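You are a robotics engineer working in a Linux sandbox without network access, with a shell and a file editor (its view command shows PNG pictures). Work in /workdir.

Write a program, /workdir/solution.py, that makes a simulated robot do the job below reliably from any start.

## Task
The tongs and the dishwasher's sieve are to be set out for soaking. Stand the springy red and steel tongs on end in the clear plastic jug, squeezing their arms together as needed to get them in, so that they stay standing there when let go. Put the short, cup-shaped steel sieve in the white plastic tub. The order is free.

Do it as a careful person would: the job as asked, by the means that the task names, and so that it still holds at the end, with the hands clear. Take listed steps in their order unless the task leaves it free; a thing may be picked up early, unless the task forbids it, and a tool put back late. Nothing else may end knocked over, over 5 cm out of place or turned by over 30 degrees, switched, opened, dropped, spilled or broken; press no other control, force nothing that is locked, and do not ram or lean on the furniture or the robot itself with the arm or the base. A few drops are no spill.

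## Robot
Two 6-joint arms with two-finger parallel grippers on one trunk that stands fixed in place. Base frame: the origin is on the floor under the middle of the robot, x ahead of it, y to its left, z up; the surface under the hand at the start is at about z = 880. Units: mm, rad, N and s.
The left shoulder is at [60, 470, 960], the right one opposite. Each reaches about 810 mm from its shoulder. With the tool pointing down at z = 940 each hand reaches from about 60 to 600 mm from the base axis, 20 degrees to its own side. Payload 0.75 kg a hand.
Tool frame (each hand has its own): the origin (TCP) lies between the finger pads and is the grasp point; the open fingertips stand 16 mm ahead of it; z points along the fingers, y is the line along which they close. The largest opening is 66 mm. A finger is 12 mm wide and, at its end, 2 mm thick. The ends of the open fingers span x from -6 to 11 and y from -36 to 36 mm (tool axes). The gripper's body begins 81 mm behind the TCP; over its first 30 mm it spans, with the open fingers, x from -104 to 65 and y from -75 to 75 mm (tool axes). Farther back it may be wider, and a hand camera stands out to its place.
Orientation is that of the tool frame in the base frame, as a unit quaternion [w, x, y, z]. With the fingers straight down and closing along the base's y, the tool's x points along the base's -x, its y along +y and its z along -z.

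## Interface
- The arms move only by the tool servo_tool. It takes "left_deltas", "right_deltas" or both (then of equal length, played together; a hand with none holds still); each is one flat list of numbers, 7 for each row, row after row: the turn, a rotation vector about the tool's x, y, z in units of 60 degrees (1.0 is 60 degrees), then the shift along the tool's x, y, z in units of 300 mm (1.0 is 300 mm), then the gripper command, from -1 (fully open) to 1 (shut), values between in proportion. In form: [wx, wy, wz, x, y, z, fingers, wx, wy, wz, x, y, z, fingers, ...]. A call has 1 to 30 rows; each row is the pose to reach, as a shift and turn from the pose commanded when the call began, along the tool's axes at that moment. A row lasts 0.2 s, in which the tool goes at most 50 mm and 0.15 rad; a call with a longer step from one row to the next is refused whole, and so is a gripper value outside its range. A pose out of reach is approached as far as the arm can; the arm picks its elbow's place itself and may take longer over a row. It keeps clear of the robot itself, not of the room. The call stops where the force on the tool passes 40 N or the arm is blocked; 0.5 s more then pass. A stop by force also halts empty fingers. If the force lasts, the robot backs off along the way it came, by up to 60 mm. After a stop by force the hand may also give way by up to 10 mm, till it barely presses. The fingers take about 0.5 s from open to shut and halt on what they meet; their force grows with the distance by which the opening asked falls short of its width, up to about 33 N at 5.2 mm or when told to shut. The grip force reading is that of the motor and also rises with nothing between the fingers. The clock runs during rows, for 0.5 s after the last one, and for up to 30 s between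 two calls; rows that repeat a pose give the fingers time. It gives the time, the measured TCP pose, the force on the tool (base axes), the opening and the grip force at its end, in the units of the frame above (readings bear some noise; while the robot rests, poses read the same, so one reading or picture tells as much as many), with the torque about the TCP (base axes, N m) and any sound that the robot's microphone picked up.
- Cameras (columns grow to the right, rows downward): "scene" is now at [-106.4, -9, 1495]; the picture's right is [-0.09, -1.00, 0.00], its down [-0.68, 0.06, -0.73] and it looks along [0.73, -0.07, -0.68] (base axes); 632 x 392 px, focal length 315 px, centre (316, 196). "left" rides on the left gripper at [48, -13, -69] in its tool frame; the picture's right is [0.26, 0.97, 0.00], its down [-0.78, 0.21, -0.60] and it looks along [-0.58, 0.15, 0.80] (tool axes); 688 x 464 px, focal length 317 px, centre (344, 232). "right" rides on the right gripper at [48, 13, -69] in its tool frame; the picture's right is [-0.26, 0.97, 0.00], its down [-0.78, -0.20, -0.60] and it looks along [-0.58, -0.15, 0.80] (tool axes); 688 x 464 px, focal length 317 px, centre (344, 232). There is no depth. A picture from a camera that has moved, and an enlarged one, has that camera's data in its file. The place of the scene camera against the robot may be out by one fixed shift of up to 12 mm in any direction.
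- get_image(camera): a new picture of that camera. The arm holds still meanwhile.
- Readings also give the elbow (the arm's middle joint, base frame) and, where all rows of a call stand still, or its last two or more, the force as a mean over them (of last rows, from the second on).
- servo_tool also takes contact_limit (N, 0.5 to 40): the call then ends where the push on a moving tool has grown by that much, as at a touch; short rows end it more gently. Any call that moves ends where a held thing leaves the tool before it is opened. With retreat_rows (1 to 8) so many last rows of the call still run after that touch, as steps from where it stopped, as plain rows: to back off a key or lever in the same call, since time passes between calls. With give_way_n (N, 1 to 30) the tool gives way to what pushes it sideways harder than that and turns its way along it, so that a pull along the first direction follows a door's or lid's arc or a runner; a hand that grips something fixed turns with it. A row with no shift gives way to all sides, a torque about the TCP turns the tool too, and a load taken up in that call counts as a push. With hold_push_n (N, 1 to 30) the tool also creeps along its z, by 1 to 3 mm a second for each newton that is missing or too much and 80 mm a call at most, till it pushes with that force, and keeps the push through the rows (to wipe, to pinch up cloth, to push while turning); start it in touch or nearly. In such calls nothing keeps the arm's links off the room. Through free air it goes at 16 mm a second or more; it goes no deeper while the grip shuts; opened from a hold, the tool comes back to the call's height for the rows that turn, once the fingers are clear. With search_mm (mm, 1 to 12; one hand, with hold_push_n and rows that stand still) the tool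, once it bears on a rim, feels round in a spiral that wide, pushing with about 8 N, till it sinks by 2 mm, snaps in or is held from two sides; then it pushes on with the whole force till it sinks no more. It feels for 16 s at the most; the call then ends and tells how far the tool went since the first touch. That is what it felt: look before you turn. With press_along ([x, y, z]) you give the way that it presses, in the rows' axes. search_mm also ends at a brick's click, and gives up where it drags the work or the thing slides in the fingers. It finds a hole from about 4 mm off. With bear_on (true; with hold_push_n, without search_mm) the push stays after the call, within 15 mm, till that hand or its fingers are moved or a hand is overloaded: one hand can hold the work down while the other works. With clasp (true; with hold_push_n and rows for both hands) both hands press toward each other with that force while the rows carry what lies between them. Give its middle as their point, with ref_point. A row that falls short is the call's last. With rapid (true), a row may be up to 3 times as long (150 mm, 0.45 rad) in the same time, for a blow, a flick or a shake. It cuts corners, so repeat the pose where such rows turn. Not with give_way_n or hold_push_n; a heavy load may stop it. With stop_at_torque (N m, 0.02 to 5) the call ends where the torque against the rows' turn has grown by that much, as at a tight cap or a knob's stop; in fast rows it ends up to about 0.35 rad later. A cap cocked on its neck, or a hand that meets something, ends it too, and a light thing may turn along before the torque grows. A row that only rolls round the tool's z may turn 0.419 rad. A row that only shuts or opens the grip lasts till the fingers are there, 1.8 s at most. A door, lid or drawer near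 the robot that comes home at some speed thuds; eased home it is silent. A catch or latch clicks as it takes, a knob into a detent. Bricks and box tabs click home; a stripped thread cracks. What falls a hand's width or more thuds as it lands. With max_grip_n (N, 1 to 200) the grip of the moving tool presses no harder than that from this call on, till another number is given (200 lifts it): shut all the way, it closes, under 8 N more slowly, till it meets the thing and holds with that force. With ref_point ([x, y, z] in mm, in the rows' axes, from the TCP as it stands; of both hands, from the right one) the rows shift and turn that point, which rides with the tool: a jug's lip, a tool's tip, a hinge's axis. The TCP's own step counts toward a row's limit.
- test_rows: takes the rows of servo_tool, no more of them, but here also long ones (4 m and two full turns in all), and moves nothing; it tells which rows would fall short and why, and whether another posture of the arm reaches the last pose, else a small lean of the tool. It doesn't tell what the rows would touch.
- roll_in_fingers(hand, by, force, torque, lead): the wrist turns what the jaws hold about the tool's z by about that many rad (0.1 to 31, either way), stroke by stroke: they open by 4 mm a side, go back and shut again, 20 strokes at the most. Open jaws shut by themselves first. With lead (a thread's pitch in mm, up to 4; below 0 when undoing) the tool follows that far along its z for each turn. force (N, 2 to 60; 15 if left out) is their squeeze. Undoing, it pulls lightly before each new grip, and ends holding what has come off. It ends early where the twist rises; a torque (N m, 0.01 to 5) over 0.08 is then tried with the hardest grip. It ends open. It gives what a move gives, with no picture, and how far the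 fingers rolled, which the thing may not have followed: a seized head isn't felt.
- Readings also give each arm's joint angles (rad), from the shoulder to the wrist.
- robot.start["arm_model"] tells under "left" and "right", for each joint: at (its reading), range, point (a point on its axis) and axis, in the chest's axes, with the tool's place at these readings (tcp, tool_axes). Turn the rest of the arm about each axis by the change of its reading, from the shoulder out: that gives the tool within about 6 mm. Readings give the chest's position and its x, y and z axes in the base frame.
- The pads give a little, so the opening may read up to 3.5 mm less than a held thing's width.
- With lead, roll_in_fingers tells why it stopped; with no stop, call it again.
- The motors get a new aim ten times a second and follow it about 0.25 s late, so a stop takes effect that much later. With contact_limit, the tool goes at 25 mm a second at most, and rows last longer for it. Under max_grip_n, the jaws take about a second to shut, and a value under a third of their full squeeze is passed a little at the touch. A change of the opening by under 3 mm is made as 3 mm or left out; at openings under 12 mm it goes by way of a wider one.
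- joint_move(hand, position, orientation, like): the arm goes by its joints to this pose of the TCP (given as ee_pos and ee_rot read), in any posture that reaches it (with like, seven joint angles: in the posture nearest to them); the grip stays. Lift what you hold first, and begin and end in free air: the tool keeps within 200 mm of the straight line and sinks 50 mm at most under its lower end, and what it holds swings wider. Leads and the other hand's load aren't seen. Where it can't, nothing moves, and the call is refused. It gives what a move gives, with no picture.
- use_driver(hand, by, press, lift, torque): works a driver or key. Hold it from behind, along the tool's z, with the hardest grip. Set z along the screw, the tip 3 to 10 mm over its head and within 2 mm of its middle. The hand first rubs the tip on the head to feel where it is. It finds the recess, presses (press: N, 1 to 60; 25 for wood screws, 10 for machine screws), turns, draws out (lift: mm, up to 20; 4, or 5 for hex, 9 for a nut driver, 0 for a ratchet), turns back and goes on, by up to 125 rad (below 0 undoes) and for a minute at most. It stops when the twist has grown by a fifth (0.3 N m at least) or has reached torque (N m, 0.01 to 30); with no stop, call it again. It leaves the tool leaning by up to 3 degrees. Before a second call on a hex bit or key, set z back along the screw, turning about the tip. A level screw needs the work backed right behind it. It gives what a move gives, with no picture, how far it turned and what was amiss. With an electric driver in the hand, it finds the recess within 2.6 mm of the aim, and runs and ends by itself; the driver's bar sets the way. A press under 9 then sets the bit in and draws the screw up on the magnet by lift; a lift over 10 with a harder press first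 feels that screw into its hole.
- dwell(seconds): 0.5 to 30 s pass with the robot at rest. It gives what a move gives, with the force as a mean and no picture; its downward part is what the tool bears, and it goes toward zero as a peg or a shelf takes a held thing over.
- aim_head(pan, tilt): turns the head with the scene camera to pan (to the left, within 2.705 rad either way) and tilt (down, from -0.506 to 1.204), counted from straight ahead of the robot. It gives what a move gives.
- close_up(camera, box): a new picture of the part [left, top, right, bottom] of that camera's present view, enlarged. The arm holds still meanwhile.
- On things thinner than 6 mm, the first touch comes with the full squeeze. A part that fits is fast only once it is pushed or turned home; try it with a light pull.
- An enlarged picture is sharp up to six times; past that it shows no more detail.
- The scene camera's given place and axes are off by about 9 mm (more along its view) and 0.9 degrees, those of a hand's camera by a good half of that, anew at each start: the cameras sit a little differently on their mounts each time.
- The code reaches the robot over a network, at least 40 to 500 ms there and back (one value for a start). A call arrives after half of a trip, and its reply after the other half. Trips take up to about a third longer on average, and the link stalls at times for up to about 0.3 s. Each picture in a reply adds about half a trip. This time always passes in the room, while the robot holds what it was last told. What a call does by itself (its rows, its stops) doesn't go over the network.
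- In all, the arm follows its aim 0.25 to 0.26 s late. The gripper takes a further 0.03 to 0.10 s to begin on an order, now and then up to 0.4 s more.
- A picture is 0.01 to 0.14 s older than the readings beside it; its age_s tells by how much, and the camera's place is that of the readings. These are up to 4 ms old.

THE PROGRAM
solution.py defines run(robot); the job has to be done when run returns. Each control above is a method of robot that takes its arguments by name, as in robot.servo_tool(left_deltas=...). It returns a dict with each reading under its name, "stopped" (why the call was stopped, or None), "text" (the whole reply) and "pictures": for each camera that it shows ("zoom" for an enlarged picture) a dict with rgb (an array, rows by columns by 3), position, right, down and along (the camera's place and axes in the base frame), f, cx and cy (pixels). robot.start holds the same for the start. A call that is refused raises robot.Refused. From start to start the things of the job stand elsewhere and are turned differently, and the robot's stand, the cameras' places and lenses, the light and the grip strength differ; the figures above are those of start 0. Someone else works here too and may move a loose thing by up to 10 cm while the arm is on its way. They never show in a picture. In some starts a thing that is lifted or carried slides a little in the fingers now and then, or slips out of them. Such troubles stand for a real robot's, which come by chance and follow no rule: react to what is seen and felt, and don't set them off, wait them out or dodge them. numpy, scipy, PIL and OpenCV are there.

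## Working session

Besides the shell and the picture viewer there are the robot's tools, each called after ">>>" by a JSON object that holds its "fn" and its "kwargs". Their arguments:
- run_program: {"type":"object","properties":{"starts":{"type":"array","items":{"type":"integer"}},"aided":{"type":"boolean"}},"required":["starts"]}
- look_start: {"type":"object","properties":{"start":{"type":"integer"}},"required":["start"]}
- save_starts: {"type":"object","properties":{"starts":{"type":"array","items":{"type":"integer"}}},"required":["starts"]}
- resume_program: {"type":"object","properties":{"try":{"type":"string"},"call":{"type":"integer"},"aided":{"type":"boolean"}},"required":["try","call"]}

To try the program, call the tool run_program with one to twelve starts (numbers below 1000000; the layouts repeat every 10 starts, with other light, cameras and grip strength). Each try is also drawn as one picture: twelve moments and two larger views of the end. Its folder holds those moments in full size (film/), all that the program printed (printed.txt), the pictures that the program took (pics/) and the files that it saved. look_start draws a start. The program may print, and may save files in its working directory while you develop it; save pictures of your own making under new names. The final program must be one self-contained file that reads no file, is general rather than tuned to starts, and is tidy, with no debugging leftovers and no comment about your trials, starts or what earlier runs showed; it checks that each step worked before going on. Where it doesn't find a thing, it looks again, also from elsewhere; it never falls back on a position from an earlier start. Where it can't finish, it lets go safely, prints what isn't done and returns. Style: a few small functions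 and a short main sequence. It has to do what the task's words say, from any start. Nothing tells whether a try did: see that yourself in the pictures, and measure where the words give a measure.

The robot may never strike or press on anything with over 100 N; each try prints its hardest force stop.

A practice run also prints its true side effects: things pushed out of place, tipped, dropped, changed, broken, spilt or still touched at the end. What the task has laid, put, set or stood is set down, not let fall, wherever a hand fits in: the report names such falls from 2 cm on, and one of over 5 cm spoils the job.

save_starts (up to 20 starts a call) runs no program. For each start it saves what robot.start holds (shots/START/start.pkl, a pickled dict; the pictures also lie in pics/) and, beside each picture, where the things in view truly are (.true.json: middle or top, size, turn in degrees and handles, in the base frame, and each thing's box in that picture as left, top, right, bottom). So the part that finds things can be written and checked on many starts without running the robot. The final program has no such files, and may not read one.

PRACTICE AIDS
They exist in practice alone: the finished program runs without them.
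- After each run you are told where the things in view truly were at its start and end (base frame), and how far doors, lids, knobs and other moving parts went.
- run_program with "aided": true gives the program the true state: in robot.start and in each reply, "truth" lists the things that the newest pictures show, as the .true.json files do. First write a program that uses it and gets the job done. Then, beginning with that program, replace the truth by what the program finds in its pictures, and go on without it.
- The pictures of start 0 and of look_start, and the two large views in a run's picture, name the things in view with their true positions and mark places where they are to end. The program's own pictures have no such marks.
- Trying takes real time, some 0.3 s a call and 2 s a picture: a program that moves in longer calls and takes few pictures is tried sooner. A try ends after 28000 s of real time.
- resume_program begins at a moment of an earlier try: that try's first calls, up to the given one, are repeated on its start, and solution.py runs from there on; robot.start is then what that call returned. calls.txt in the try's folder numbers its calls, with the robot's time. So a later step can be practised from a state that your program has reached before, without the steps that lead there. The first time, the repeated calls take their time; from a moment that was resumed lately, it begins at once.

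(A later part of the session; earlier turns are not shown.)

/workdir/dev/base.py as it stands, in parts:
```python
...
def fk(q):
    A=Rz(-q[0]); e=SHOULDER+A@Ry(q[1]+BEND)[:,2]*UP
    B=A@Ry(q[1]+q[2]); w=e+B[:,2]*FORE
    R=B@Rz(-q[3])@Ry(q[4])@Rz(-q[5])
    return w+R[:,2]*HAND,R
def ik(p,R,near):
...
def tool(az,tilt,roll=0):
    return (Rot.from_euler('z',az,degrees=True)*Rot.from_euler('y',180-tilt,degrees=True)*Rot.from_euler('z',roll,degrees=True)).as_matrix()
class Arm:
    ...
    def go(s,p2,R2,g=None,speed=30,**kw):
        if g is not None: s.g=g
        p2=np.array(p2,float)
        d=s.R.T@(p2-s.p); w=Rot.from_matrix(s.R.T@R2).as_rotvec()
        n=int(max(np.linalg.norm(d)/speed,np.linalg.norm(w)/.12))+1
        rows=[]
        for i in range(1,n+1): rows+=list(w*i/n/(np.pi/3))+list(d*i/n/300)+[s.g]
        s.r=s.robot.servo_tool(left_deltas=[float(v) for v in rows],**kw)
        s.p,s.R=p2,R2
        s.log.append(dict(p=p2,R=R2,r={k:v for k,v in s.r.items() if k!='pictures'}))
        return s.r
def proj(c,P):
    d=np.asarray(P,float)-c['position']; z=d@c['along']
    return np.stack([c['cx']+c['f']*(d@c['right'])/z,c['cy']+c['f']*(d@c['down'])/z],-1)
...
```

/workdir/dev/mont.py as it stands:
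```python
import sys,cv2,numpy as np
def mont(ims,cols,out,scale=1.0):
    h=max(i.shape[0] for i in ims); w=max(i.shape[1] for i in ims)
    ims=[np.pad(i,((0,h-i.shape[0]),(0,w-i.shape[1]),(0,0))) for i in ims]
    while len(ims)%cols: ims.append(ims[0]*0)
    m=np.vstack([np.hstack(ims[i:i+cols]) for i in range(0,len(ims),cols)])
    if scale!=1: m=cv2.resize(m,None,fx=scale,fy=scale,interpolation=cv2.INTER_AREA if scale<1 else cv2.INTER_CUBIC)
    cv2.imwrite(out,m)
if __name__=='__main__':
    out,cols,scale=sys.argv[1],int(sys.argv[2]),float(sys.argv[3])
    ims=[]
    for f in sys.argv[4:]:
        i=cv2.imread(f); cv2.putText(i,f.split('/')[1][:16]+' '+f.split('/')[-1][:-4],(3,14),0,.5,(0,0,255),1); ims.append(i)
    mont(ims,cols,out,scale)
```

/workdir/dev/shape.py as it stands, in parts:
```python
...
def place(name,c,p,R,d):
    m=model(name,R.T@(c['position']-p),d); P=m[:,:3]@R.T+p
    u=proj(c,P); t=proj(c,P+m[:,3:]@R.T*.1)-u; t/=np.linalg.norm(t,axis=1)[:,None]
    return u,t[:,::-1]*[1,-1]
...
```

View /workdir/dev/a.png

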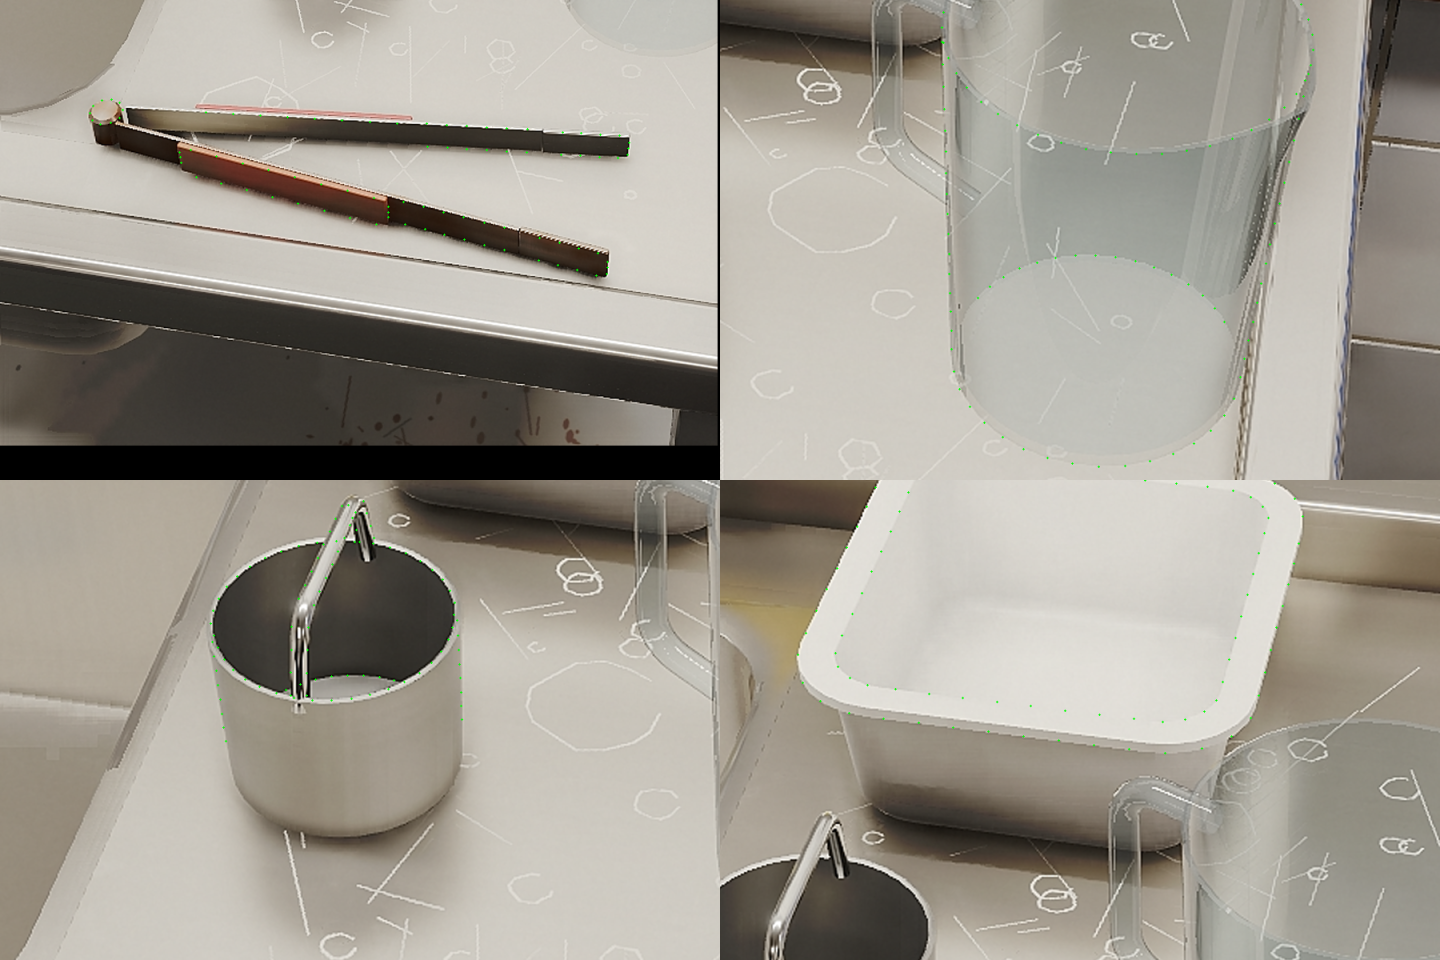

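```bash
cd /workdir/dev; cat > vis.py <<'EOF'
import cv2
import numpy as np
from scipy.spatial.transform import Rotation

TOP = 868.0
rng = np.random.default_rng(0)

def frame(shift=(0, 0, 0), turn=(0, 0, 0)):
    """Rigid transforms (4 x 4, batched) from shifts and rotation vectors."""
    shift, turn = np.broadcast_arrays(np.asarray(shift, float), np.asarray(turn, float))
    T = np.zeros(shift.shape[:-1] + (4, 4))
    T[..., :3, :3] = Rotation.from_rotvec(turn.reshape(-1, 3).copy()).as_matrix().reshape(T[..., :3, :3].shape)
    T[..., :3, 3] = shift
    T[..., 3, 3] = 1
    return T

inv = np.linalg.inv

def line(a, b, n):
    a, b = np.array(a, float), np.array(b, float)
    return np.c_[a + np.outer((np.arange(n) + .5) / n, b - a), np.tile(b - a, (n, 1))]

def arc(r, z, middle, half, n, x=0, y=0):
    a = middle + half * (2 * np.arange(n) + 1 - n) / n
    return np.c_[x + r * np.cos(a), y + r * np.sin(a), z + 0 * a, -np.sin(a), np.cos(a), 0 * a]

def flanks(eye, r0, z0, r1, z1, n):
    r = r0 + (r1 - r0) * (eye[2] - z0) / (z1 - z0)
    half = np.arccos(np.clip(r / np.hypot(*eye[:2]), -1, 1))
    ends = np.exp(1j * (np.arctan2(eye[1], eye[0]) + np.array([-half, half])))
    return [line([r0 * e.real, r0 * e.imag, z0], [r1 * e.real, r1 * e.imag, z1], n) for e in ends]

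def rod(eye, a, b, r, n):
    side = np.cross(np.subtract(b, a), eye - a)
    side *= r / np.linalg.norm(side)
    return [line(a + side, b + side, n), line(a - side, b - side, n)]

def rounded(a, b, r, z):
    corners = [arc(r, z, np.arctan2(t, s), np.pi / 4, 5, s * (a - r), t * (b - r)) for s in (1, -1) for t in (1, -1)]
    return corners + [e for s in (1, -1) for e in (line([s * a, r - b, z], [s * a, b - r, z], 8), line([r - a, s * b, z], [a - r, s * b, z], 8))]

def cup_edges(eye):
    near = np.arctan2(eye[1], eye[0])
    return [arc(38, 60, 0, np.pi, 56), *flanks(eye, 38.5, 14, 38.5, 58, 8)]

def bail_edges(eye):
    return rod(eye, [-26, 0, 85.5], [26, 0, 85.5], 2.5, 10) + rod(eye, [31, 0, 82], [37, 0, 62], 2.5, 4) + rod(eye, [-31, 0, 82], [-37, 0, 62], 2.5, 4)

def sieve_edges(eye):
    return cup_edges(eye) + bail_edges(eye)

def jug_edges(eye):
    near = np.arctan2(eye[1], eye[0])
    return [arc(55, 140, 0, np.pi, 48), arc(48, 0, near, 1.4, 16), arc(46.3, 3, near + np.pi, 1.2, 16), *flanks(eye, 48, 0, 55, 140, 16)]

def tub_edges(eye):
    return rounded(88, 81, 32, 64) + rounded(75, 68.3, 20, 65)

def tongs_edges(eye, spread=.12):
    edges = [arc(7.4, 20, 0, np.pi, 10)]
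    for s in (1, -1):
        def at(x, z, out=0):
            return [x, s * (5 + spread * x + out), z]
        edges += [line(at(12, 17.5), at(237, 17.5), 20), line(at(12, 1), at(237, 1), 20), line(at(237, 2), at(237, 16), 3)]
        edges += [line(at(x, 2, 2), at(x, 16, 2), 2) for x in (37, 137) if s * eye[1] > 0]
    return edges


class View:
    def __init__(self, picture):
        self.camera = np.eye(4)
        self.camera[:3] = np.transpose([picture[k] for k in ("right", "down", "along", "position")])
        self.f, self.cx, self.cy = picture["f"], picture["cx"], picture["cy"]
        self.rgb = picture["rgb"]
        light = cv2.GaussianBlur(np.log(self.rgb.astype(np.float32) + 40), (0, 0), 1.0)
        gx, gy = (cv2.Sobel(light, -1, *d) / 8 for d in ((1, 0), (0, 1)))
        energy = (gx * gx + gy * gy).sum(2)
        scale = cv2.dilate(energy, np.ones((5, 5))) + 6 * np.median(energy)
        self.field = np.dstack([(gy * gy - gx * gx).sum(2), -2 * (gx * gy).sum(2)]) / scale[..., None]
        self.blurred = {}

    def pixel(self, point):
        x, y, z = (inv(self.camera) @ np.append(point, 1))[:3]
        return self.cx + self.f * x / z, self.cy + self.f * y / z, z

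    def match(self, edges, poses, blur):
        """How well the edges, set at each of the poses, lie on edges of the picture (blur in pixels)."""
        blur = 2 ** (round(2 * np.log2(np.clip(blur, .7, 16))) / 2)
        if blur not in self.blurred:
            self.blurred[blur] = np.pad(cv2.GaussianBlur(self.field, (0, 0), blur) * np.hypot(1, blur / 1.3), ((1, 1), (1, 1), (0, 0)))
        field = self.blurred[blur]
        T = (inv(self.camera) @ poses).astype(np.float32)
        edges = edges.astype(np.float32)
        x, y, z = (T[:, i, :3] @ edges[:, :3].T + T[:, i, 3:] for i in range(3))
        dx, dy, dz = (T[:, i, :3] @ edges[:, 3:].T for i in range(3))
        z = np.maximum(z, 1)
        x, y = x / z, y / z
        seen = cv2.remap(field, x * np.float32(self.f) + np.float32(self.cx + .5), y * np.float32(self.f) + np.float32(self.cy + .5), cv2.INTER_LINEAR)
        du, dv = dx - x * dz, dy - y * dz
        return ((seen[..., 0] * (du * du - dv * dv) + seen[..., 1] * 2 * du * dv) / (du * du + dv * dv + 1e-9)).mean(1)


def outline(shape, view, pose):
    return np.vstack(shape((inv(pose) @ view.camera)[:3, 3]))


def fit(shape, views, place, spread, rounds=12, count=1500):
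    """Searches the poses place(x), x normal with this spread, for the one whose outline fits the views best."""
    spread = np.array(spread, float)
    mean, root = np.zeros(len(spread)), np.eye(len(spread))
    for step in range(rounds):
        x = mean + rng.normal(size=(count * (1 if step else 4), len(spread))) @ root.T
        poses, middle = place(x * spread), place(mean[None] * spread)[0]
        score = -.004 * (x * x).sum(1)
        for view in views:
            edges = outline(shape, view, middle)
            points = (inv(view.camera) @ poses[:50])[:, :3] @ np.c_[edges[::9, :3], np.ones(len(edges[::9]))].T
            scatter = np.median(np.linalg.norm((points[:, :2] / points[:, 2:]).std(0), axis=0)) * view.f
            score += view.match(edges, poses, .22 * scatter) / len(views)
        best = x[np.argsort(-score)[:count // 30]]
        mean = best.mean(0)
        root = np.linalg.cholesky(.85 * np.atleast_2d(np.cov(best.T)) + .15 * root @ root.T)
    pose = place(mean[None] * spread)
    return pose[0], float(np.mean([v.match(outline(shape, v, pose[0]), pose, 1) for v in views]))
EOF
cat > util.py <<'EOF'
import pickle,cv2,numpy as np
from mont import mont
from scipy.spatial.transform import Rotation
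np.set_printoptions(precision=1,suppress=True,linewidth=200)
def Rz(a): c,s=np.cos(a),np.sin(a); return np.array([[c,-s,0],[s,c,0],[0,0,1.]])
FULL={'tongs':'serving tongs','jug':'dosing jug','sieve':'tank sieve','tub':'food tub'}
def truth(name,T):
    if isinstance(T,list): T={t['name']:t for t in T}
    t=T[FULL[name]]; y=np.radians(t['yaw']); c=np.array(t['centre'],float)
    if name=='jug': c[:2]-=19*np.array([np.cos(y),np.sin(y)])
    if name=='tongs': c=c+Rz(y)@[-114.5,13.5,0]
    c[2]=t['foot_top_z'][0]+(name=='tongs')
    M=np.eye(4); M[:3,:3]=Rz(y); M[:3,3]=c; return M
def load(s):
    S=pickle.load(open(f'/workdir/runs/005_start{s}/shots.pkl','rb')); return S,{t['name']:t for t in S[0]['r']['truth']}
def draw(view,items,k=1.0):
    im=cv2.resize(view.rgb[...,::-1].copy(),None,fx=k,fy=k,interpolation=cv2.INTER_CUBIC)
    for edges,T,col in items:
        X=(np.linalg.inv(view.camera)@T@np.c_[edges[:,:3],np.ones(len(edges))].T)[:3]
        for x,y,z in X.T:
            if z>1: cv2.circle(im,(int((view.cx+view.f*x/z)*k),int((view.cy+view.f*y/z)*k)),1,col,-1)
    return im
def rv(T): return np.degrees(Rotation.from_matrix(T[:3,:3]).as_rotvec())
MOUNT=np.eye(4); MOUNT[:3]=[[0.256,-0.776,-0.577,47.76],[0.967,0.205,0.153,-12.66],[0,-0.597,0.802,-68.2]]
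EOF
cat > kin1.py <<'EOF'
from vis import *
from util import *
import base
SH=dict(tongs=tongs_edges,jug=jug_edges,sieve=sieve_edges,tub=tub_edges)
ims=[];out=[]
for s in range(10):
    S,T=load(s); P={n:truth(n,T) for n in SH}
    def world(eye):
        o=[]
        for n in SH:
            e=np.vstack(SH[n]((inv(P[n])@np.append(eye,1))[:3])); o.append(np.c_[e[:,:3]@P[n][:3,:3].T+P[n][:3,3],e[:,3:]@P[n][:3,:3].T])
        return o
    for x in S[6:]:
        v=View(x['pic']); tool=v.camera@inv(MOUNT); C=frame(tool[:3,3])
        res=[fit(world,[v],lambda x:C@frame(x[:,:3],x[:,3:])@inv(C),[9,9,9,.05,.05,.05],rounds=16,count=1200) for k in range(2)]
        D,sc=max(res,key=lambda r:r[1])
        true=inv(D)@tool
        q=base.ik(tool[:3,3],tool[:3,:3],np.array([0,0,0,0,1,0.]))
        out.append((s,x['tag'],tool,true,sc,q))
        if s<5: print(s,x['tag'].ljust(8),round(sc,2),'rep',(res[0][0]@tool-res[1][0]@tool)[:3,3],'dp tool',(inv(tool)@true)[:3,3],'dp',true[:3,3]-tool[:3,3],'rot tool',rv(inv(tool)@true),'world',rv(true@inv(tool)))
        if s==1: ims.append(draw(v,[(np.vstack(world(v.camera[:3,3])),D,(0,255,0))]))
pickle.dump(out,open('kin1.pkl','wb'))
mont(ims[:4],2,'a.png')
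EOF
time python3 kin1.py
```

```text
0 h_tongs  0.23 rep [ 0.  0. -0.] dp tool [-7.1 -1.3 -4.3] dp [-0.1 -6.4  5.4] rot tool [ 0.9 -3.  -7.4] world [-3.4  1.6  7.1]
0 h_sieve  0.25 rep [-0. -0. -0.] dp tool [-4.1 -4.4 -4.6] dp [-1.  -5.1  5.5] rot tool [ 2.7 -1.7 -7.6] world [-4.4  1.9  6.7]
0 h_tub    0.14 rep [ 0.4 -0.1  0.4] dp tool [-3.5 -0.6 -6.5] dp [-0.3 -0.5  7.4] rot tool [ 2.  -1.5 -7.8] world [-5.8  0.6  5.8]
0 h_jug    0.13 rep [-0.   0.1 -0. ] dp tool [ 0.1  1.4 -7.7] dp [-2.4  3.3  6.7] rot tool [ 2.7 -2.2 -7.1] world [-6.1  1.6  4.8]
0 h_tub2   0.1 rep [2.  0.8 0.4] dp tool [2.5 9.4 5.3] dp [10.2 -1.1  4.2] rot tool [-1.8  1.4 -2.8] world [-1.9 -1.2  2.8]
0 h_tub3   0.11 rep [-0.1 -0.2 -0.3] dp tool [ 2.4 17.6  1.5] dp [  1.9 -15.1   9.3] rot tool [ 1.8  2.4 -3.8] world [-2.3 -0.4  4.2]
0 h_jug2   0.15 rep [0. 0. 0.] dp tool [  5.1   2.8 -10. ] dp [-5.6  3.8  9.4] rot tool [ 0.6  2.6 -8.3] world [-6.8  2.   5.1]
1 h_tongs  0.2 rep [ 0. -0.  0.] dp tool [13.1 -3.5 -7.3] dp [-5.  13.7  5.1] rot tool [-2.1 -0.8  0.9] world [-0.6 -2.3 -0.5]
1 h_sieve  0.39 rep [0. 0. 0.] dp tool [-1.2  1.7 -8.7] dp [0.4 2.  8.7] rot tool [-2.2  2.4 -0.2] world [3.2 0.5 0.8]
1 h_tub    0.22 rep [-0. -0.  0.] dp tool [-0.1  1.6 -5.6] dp [-1.5  2.6  4.9] rot tool [-1.8  2.2  0.6] world [2.7 1.1 0.4]
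1 h_jug    0.28 rep [ 0.  0. -0.] dp tool [ 1.2  4.4 -8.1] dp [-0.2  6.7  6.4] rot tool [-1.4  2.3  0.5] world [2.7 0.5 0.3]
1 h_tub2   0.26 rep [-0. -0. -0.] dp tool [-4.2  0.  -3.1] dp [-4.1 -2.5  1.8] rot tool [ 1.8 -0.5  1.3] world [ 1.5  1.3 -1.1]
1 h_tub3   0.29 rep [ 0.  0. -0.] dp tool [-2.9  1.5 -2.4] dp [-3.9 -1.1 -0.5] rot tool [-0.6 -2.4  1.1] world [ 1.   1.6 -2. ]
1 h_jug2   0.28 rep [ 0. -0. -0.] dp tool [-3.6  0.1 -3.6] dp [-4.5  2.  -1.3] rot tool [-0.4 -2.2  1. ] world [ 1.5  1.  -1.7]
2 h_tongs  0.23 rep [-0. -0. -0.] dp tool [ 1.2  0.1 -3.1] dp [-0.3  1.7  2.8] rot tool [ 3.4 -0.4  5.1] world [-1.   2.3 -5.6]
2 h_sieve  0.31 rep [0. 0. 0.] dp tool [-1.   2.7 -2. ] dp [1.7 2.1 2.2] rot tool [2.2 2.5 4.8] world [ 0.3  2.6 -5.3]
2 h_tub    0.2 rep [ 0.   0.1 -0. ] dp tool [-1.2  4.7  2.8] dp [ 4.1  3.3 -1.9] rot tool [1.8 2.3 4.1] world [ 1.3  1.9 -4.5]
2 h_jug    0.26 rep [-0.  0. -0.] dp tool [ 0.5  6.1 -1. ] dp [3.4 5.1 0.6] rot tool [1.9 2.4 4. ] world [ 1.8  1.7 -4.4]
2 h_tub2   0.18 rep [-0.  0. -0.] dp tool [ 3.  -1.7  3.4] dp [ 2.8  2.  -3.4] rot tool [ 1.2 -2.1  3.2] world [ 1.7  0.6 -3.6]
2 h_tub3   0.25 rep [0. 0. 0.] dp tool [ 0.6 -8.   5.4] dp [ 5.2  5.3 -6.2] rot tool [-0.1 -2.6  3. ] world [ 2.5  1.2 -2.9]
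2 h_jug2   0.24 rep [0. 0. 0.] dp tool [ 0.1 -6.8  3.7] dp [ 3.7  4.1 -5.3] rot tool [ 0.1 -2.2  3.2] world [ 2.9  0.5 -2.6]
3 h_tongs  0.17 rep [ 1.6 -6.1  3. ] dp tool [ 5.8 -1.2  7.2] dp [-1.5  4.4 -8.1] rot tool [ 2.8 -1.2  4.5] world [-1.3  1.9 -4.9]
3 h_sieve  0.35 rep [-0.  0. -0.] dp tool [-1.6  3.9  5.3] dp [ 4.8  0.4 -4.7] rot tool [2.6 2.9 3.8] world [ 1.1  3.1 -4.3]
3 h_tub    0.14 rep [ 0. -0.  0.] dp tool [-1.3  3.7  9.8] dp [ 6.9  0.3 -8. ] rot tool [1.8 2.8 3.2] world [ 1.4  2.4 -3.7]
3 h_jug    0.16 rep [ 0.  0. -0.] dp tool [-1.   7.5  7.4] dp [ 8.5  2.2 -5.9] rot tool [2.3 2.8 3.4] world [ 1.7  2.2 -4. ]
3 h_tub2   0.26 rep [ 0.1  0.  -0. ] dp tool [ 0.7 -1.  11.7] dp [ 7.9 -3.8 -7.8] rot tool [ 1.5 -1.3  2.5] world [ 1.8  0.6 -2.5]
3 h_tub3   0.16 rep [-0. -0.  0.] dp tool [-2.  -5.2 12.9] dp [ 9.9 -1.3 -9.9] rot tool [ 0.2 -1.6  2.7] world [ 2.5  0.3 -1.8]
3 h_jug2   0.18 rep [ 0.  0. -0.] dp tool [-0.1 -8.6 11.6] dp [11.6 -0.4 -8.7] rot tool [-0.1 -2.1  2.4] world [ 2.5  0.2 -2. ]
4 h_tongs  0.32 rep [0. 0. 0.] dp tool [ 2.2 10.7 -5.3] dp [10.3  4.3  4.9] rot tool [-1.1  5.3  1.6] world [ 5.4 -0.7 -1.4]
4 h_sieve  0.42 rep [-0.  0. -0.] dp tool [-1.6 10.8 -5.2] dp [6.3 8.8 5.5] rot tool [-3.9  3.   2.3] world [ 5.3  0.1 -1.2]
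4 h_tub    0.21 rep [ 0.  0. -0.] dp tool [-0.6  9.4 -1.5] dp [4.7 8.1 1.6] rot tool [-2.9  2.7  3.5] world [ 5.   0.1 -1.7]
4 h_jug    0.34 rep [-0.  0. -0.] dp tool [-2.3 13.  -2.3] dp [10.2  8.1  3.2] rot tool [-2.7  3.1  3.3] world [ 5.  -0.8 -1.5]
4 h_tub2   0.23 rep [-0. -0. -0.] dp tool [-8.   2.   4.6] dp [-0.  -9.4 -1. ] rot tool [ 3.  -1.6  4.2] world [ 3.7  1.3 -3.8]
4 h_tub3   0.27 rep [0. 0. 0.] dp tool [-8.2 12.1  3.9] dp [ -4.1 -14.5  -1.6] rot tool [ 0.2 -3.6  4.1] world [ 3.9  1.3 -3.6]
4 h_jug2   0.29 rep [-0. -0.  0.] dp tool [-7.5  9.1  2.4] dp [-6.9 -9.6 -2. ] rot tool [ 0.2 -3.3  4.4] world [ 4.4 -0.3 -3.4]
real	0m40.943s
user	1m14.931s
sys	0m3.367s
```

View /workdir/dev/a.png

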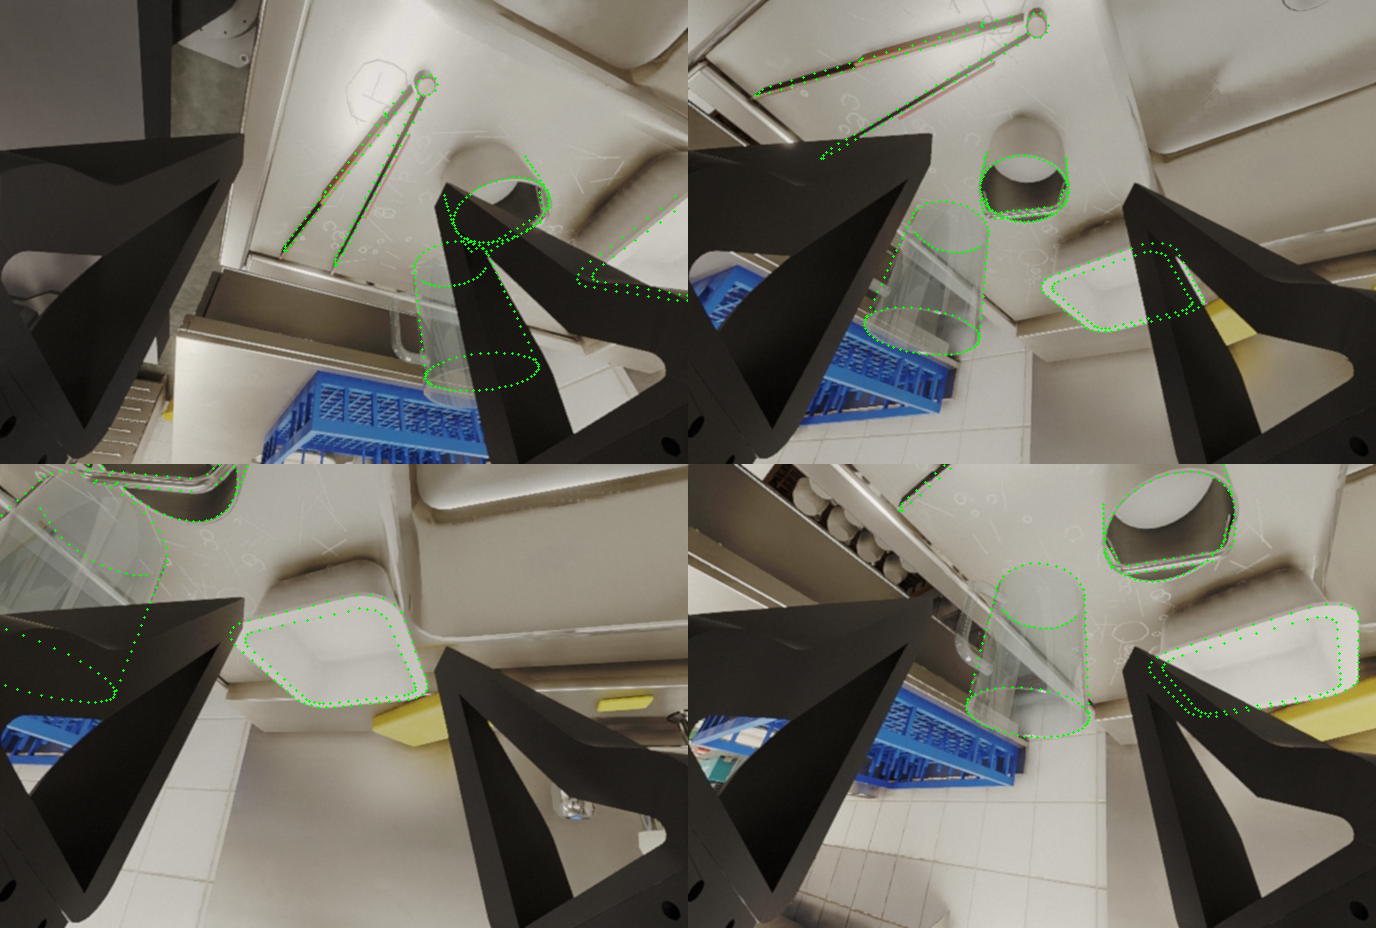

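```bash
cd /workdir/dev; cat > kin2.py <<'EOF'
from vis import *
from util import *
import base
from scipy.optimize import least_squares
out=pickle.load(open('kin1.pkl','rb'))
def FK(q):
    p,R=base.fk(q); T=np.eye(4); T[:3,:3]=R; T[:3,3]=p; return T
for s in range(10):
    O=[o for o in out if o[0]==s]
    def res(x):
        r=[]
        for _,tag,tool,true,sc,q in O:
            E=inv(true)@FK(q+np.radians(x[:6]))@frame(x[6:9],np.radians(x[9:12]))
            r.append(np.r_[E[:3,3]/2,rv(E)/.4])
        return np.array(r)
    x=least_squares(lambda x:np.r_[res(x).ravel(),x[:6]/3,x[6:9]/5,x[9:]/.5],np.zeros(12),loss='soft_l1').x
    r=res(x)
    print(s,'dq',x[:6],'mount',x[6:9],x[9:],'res mm',np.linalg.norm(r[:,:3],axis=1)*2,'deg',np.linalg.norm(r[:,3:],axis=1)*.4)
EOF
python3 kin2.py
```

```text
0 dq [-0.1 -1.   1.2  1.5 -2.4  6.5] mount [-1.6  2.8 -2.7] [ 1.   0.3 -0.1] res mm [ 3.3  3.1  1.2  6.1 13.1 18.2  2.4] deg [0.7 0.5 0.6 0.5 5.4 4.5 0.4]
1 dq [-0.1  0.2 -1.6 -1.2  3.6  0. ] mount [-2.3 -1.9 -1.2] [-0.5  0.1 -0. ] res mm [8.5 4.4 2.2 1.8 2.  0.8 1.5] deg [3.9 0.6 0.2 0.4 0.6 0.3 0.3]
2 dq [-1.5  1.3 -1.9  3.   3.3 -6.7] mount [-1.9  1.7 -0.9] [-0.3 -0.3  0.1] res mm [5.1 1.7 3.  2.9 2.  1.3 1.1] deg [0.1 0.2 0.2 0.4 0.2 0.5 0.4]
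3 dq [-1.4  0.9 -1.9  2.8  3.5 -5.7] mount [-4.2  1.4  9.9] [-0.1  0.2  0.1] res mm [8.8 2.7 2.3 2.7 2.8 1.9 2.2] deg [1.5 0.4 0.1 0.5 0.3 0.3 0.5]
4 dq [ 0.8  1.9 -2.6 -3.5  3.8 -0.6] mount [-0.9  5.4 -4.8] [-0.1  0.1  0. ] res mm [1.6 1.2 0.7 2.7 0.5 2.6 1.9] deg [0.8 0.4 0.5 0.5 0.3 0.5 0.1]
5 dq [-1.2  0.5 -1.3  2.3  2.7  1.4] mount [ 0.7 -2.4 -2.8] [-0.1 -0.4 -0. ] res mm [0.6 2.  0.8 1.3 1.4 0.7 1.6] deg [0.4 0.1 0.4 0.2 0.4 0.3 0.5]
6 dq [ 0.6  1.6 -2.1 -2.5  1.9 -4.6] mount [2.  4.3 5.8] [-0.2  0.2  0.1] res mm [2.  1.6 1.7 0.7 1.5 6.4 2. ] deg [0.2 0.3 0.4 0.2 0.3 4.5 0.3]
7 dq [ 1.2  0.7 -1.1 -3.7  0.7 -2. ] mount [4.8 0.5 3.3] [0.  0.7 0. ] res mm [3.1 2.3 1.  2.  2.7 1.9 1.6] deg [0.1 0.4 0.2 0.2 0.6 0.4 0.2]
8 dq [-0.2 -0.1 -0.2  0.4  0.6 -1. ] mount [-5.  -0.2  0.3] [ 0.4 -0.9  0. ] res mm [3.8 2.  1.  1.6 0.5 0.7 0.8] deg [1.  0.4 0.1 0.3 0.3 0.3 0.1]
9 dq [-0.   0.6 -0.9  0.3  0.1  3. ] mount [ 4.6 -4.8 -0.6] [ 0.3  0.2 -0.1] res mm [3.3 1.1 0.8 0.7 2.1 0.8 1. ] deg [0.5 0.1 0.1 0.1 0.4 0.2 0.3]
```

```bash
cd /workdir/dev; python3 - <<'EOF'
from util import *
d=pickle.load(open('../shots/8/start.pkl','rb')); im=d['pictures']['left']['rgb'][...,::-1]
g=(255*(im/255.)**.55).astype(np.uint8)
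c=cv2.resize(g[100:330,90:600],None,fx=3,fy=3,interpolation=cv2.INTER_CUBIC)
for x in range(100,600,50): cv2.line(c,((x-90)*3,0),((x-90)*3,690),(0,200,0),1); cv2.putText(c,str(x),((x-90)*3+2,12),0,.45,(0,0,255),1)
for y in range(100,330,50): cv2.line(c,(0,(y-100)*3),(1530,(y-100)*3),(0,200,0),1); cv2.putText(c,str(y),(2,(y-100)*3+26),0,.45,(0,0,255),1)
cv2.imwrite('a.png',c)
EOF
```

```text
(no output)
```

View /workdir/dev/a.png

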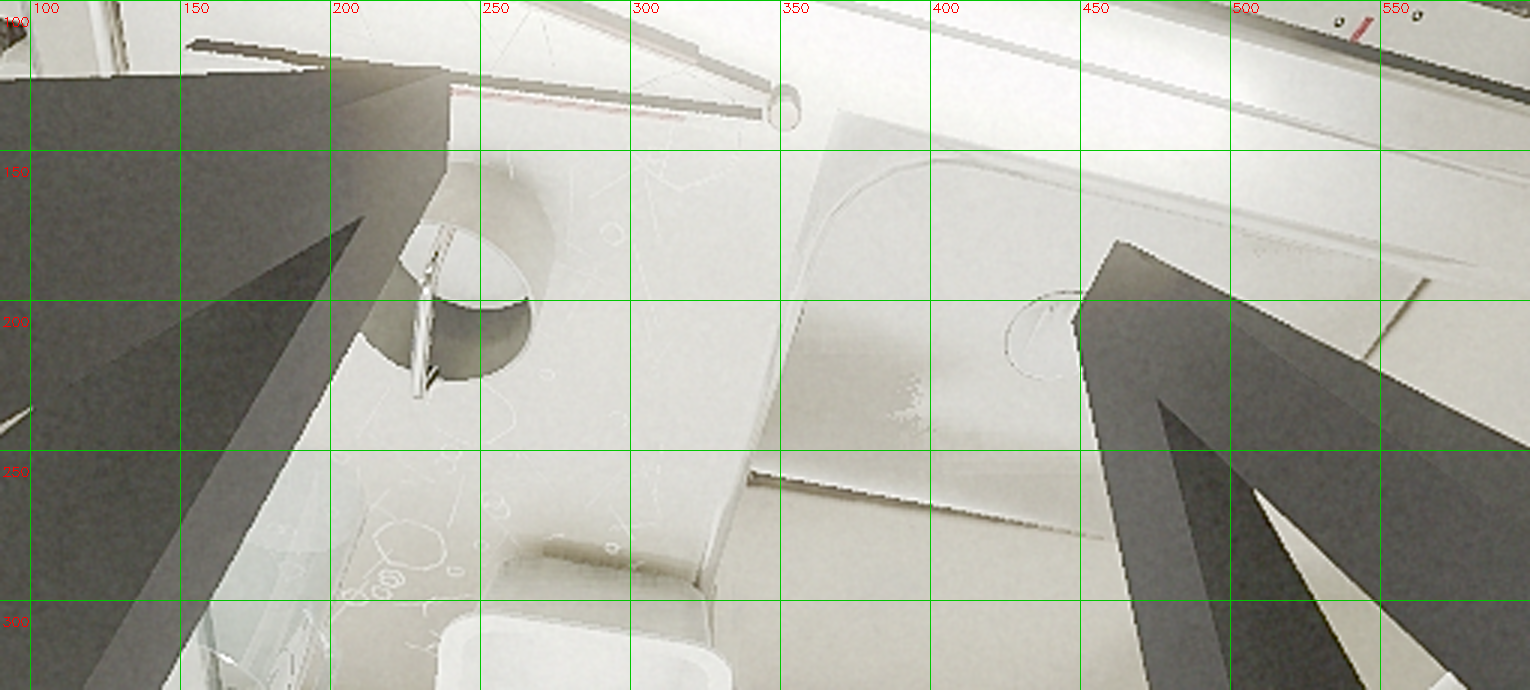

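```bash
cd /workdir/dev; cat > fing.py <<'EOF'
from vis import *
from util import *
import base
from scipy.optimize import least_squares
def fe(d):
    xt,xb,zt,sb,st,sy,y0=d
    return [e for s in(1,-1) for e in(line([xt,s*y0,zt],[xb,s*y0,zt],8),line([xb,s*y0,zt],[xb-sb*40,s*y0,zt-40],14),line([xt,s*y0,zt],[xt+st*22,s*(y0+sy*22),zt-22],14))]
def pr(v,T,P):
    X=(inv(v.camera)@T@np.c_[P,np.ones(len(P))].T); return np.c_[v.cx+v.f*X[0]/X[2],v.cy+v.f*X[1]/X[2]]
V=[]
for s in range(20):
    d=pickle.load(open(f'../shots/{s}/start.pkl','rb')); v=View(d['pictures']['left']); V.append((v,v.camera@inv(MOUNT)))
v,T=V[8]
def r0(x):
    xt,xb,zt,sb,st,sy=x[:6]; TT=T@frame(x[6:9]); o=[]
    for s,a,b,c,e in((-1,(239.7,123.3),(239.3,157.3),(143.3,330),(90,126.7)),(1,(462.7,180),(448,206.7),(473.3,330),(600,249.3))):
        u=pr(v,TT,np.array([[xt,s*33,zt],[xb,s*33,zt],[xb-sb*40,s*33,zt-40],[xt+st*22,s*(33+sy*22),zt-22]]))
        cr=lambda p,q,r:((q-p)[0]*(r-p)[1]-(q-p)[1]*(r-p)[0])/np.linalg.norm(q-p)
        o+=[*(u[0]-a),*(u[1]-b),cr(u[1],u[2],np.array(c)),cr(u[0],u[3],np.array(e))]
    return np.r_[o,x[6:]/5,(zt-16)/.1,(xt+xb)/.5]
x=least_squares(r0,[6,-6,16,.35,.35,.3,0,0,0]); print(x.x.round(2).tolist(),x.fun)
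d=np.r_[x.x[:6],33]
X=[]
for v,T in V:
    P,sc=fit(lambda eye:fe(d),[v],lambda x:T@frame(x[:,:3],x[:,3:]),[5,5,6,.003,.003,.003]); X.append((inv(T)@P)[:3,3]); print(X[-1],round(sc,2),end='; ')
print('\nmean',np.mean(X,0),np.std(X,0))
EOF
python3 fing.py
```

```text
[5.06, -5.01, 16.0, 0.18, 0.2, 0.4, 8.92, -0.48, 1.84] [-2.6 -0.6 -4.3 -0.5  4.4  0.  -2.5 -0.8 -2.5 -0.   4.2 -0.   1.8 -0.1  0.4  0.   0.1]
[ 5.6 -1.4  4.3] 0.56; [ 3.6 -0.1  9.8] 0.67; [6.4 0.4 1.3] 0.61; [ 7.7 -1.  -7.8] 0.58; [ 3.8 -6.5  5.2] 0.73; [2.5 2.5 5.9] 0.63; [ 1.6 -6.  -6.9] 0.69; [-2.4 -1.8 -2.6] 0.6; [8.9 0.2 2.4] 0.47; [-0.1  3.3 -1.4] 0.65; [10.   4.1 -4.3] 0.51; [ 0.7 -1.7 14.1] 0.69; [ 5.4 -1.6 -2.8] 0.62; [  8.5  -2.6 -11.2] 0.54; [ 2.5 -3.3  3.8] 0.66; [0.6 3.1 2.8] 0.57; [ 4.5  2.7 -2.7] 0.58; [10.   2.5  1.9] 0.47; [ 7.4 -6.5 -2.2] 0.67; [2.3 1.  6.2] 0.63; 
mean [ 4.5 -0.6  0.8] [3.5 3.2 6. ]
```

```bash
cd /workdir/dev; cat >> fing.py <<'EOF'
from scipy.ndimage import map_coordinates
def fe2(d):
    o=[]
    for s,(xt,zt,xb,zb,xe,xu,yu) in zip((1,-1),d.reshape(2,7)):
        o+=[line([xt,s*33,zt],[xb,s*33,zb],8),line([xb,s*33,zb],[xe,s*33,-24],14),line([xt,s*33,zt],[xu,s*yu,-6],14)]
    return np.vstack(o)
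d0=np.tile([9,16,-1,16,-8.5,13.5,42],2); d=d0.astype(float); X=[np.r_[x-[4,0,0],0,0,0] for x in X]
for R in (6,4,3,2):
    obs=[]
    for (v,T),x in zip(V,X):
        e=fe2(d); u=pr(v,T@frame(x[:3],x[3:]),e[:,:3]); t=pr(v,T@frame(x[:3],x[3:]),e[:,:3]+1e-3*e[:,3:])-u; t/=np.linalg.norm(t,axis=1)[:,None]; n=t[:,::-1]*[1,-1]
        s=np.arange(-R,R+.1,.25); U=u[:,None]+n[:,None]*s[None,:,None]-.5
        g=cv2.GaussianBlur(v.rgb.astype(np.float32).mean(2),(0,0),1); p=map_coordinates(g,[U[...,1],U[...,0]],order=3); k=np.abs(np.gradient(p,axis=1)).argmax(1)
        obs.append((u+n*s[k][:,None],n))
    def res(z):
        dd=z[:14]; Z=z[14:].reshape(20,6); e=fe2(dd)[:,:3]
        return np.r_[np.concatenate([((pr(v,T@frame(x[:3],x[3:]),e)-u)*n).sum(1) for (v,T),x,(u,n) in zip(V,Z,obs)]),(Z/[4,4,6,.006,.006,.006]).ravel(),Z.mean(0)/[.3,.3,.3,3e-4,3e-4,3e-4],(dd-d0)/2]
    r=least_squares(res,np.r_[d,np.ravel(X)],loss='soft_l1',x_scale=np.r_[np.ones(14),np.tile([1,1,1,.002,.002,.002],20)],max_nfev=10); d=r.x[:14]; X=r.x[14:].reshape(20,6)
print(d.reshape(2,7), np.median(np.abs(r.fun[:1440]))); print(X[:10,:3].tolist().__repr__()[:0],X[:10,:3],np.degrees(X[:,3:]).std(0))
EOF
python3 fing.py | tail -13
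```

```text
mean [ 4.5 -0.6  0.8] [3.5 3.2 6. ]
[[ 9.3 16.7 -0.8 16.6 -9.6 14.3 42. ]
 [ 9.6 16.5 -1.2 17.1 -5.1 14.2 42.5]] 0.23516004592219972
 [[ 1.3 -1.3  3.3]
 [-0.7  0.2  8.8]
 [ 2.   0.6  0.5]
 [ 3.3 -0.7 -8.6]
 [-0.6 -6.   4.5]
 [-1.9  2.6  5.2]
 [-2.7 -5.3 -7.8]
 [-6.6 -1.5 -3.7]
 [ 4.4  0.2  1.9]
 [-4.4  3.1 -2.2]] [0.5 0.4 0.4]
```

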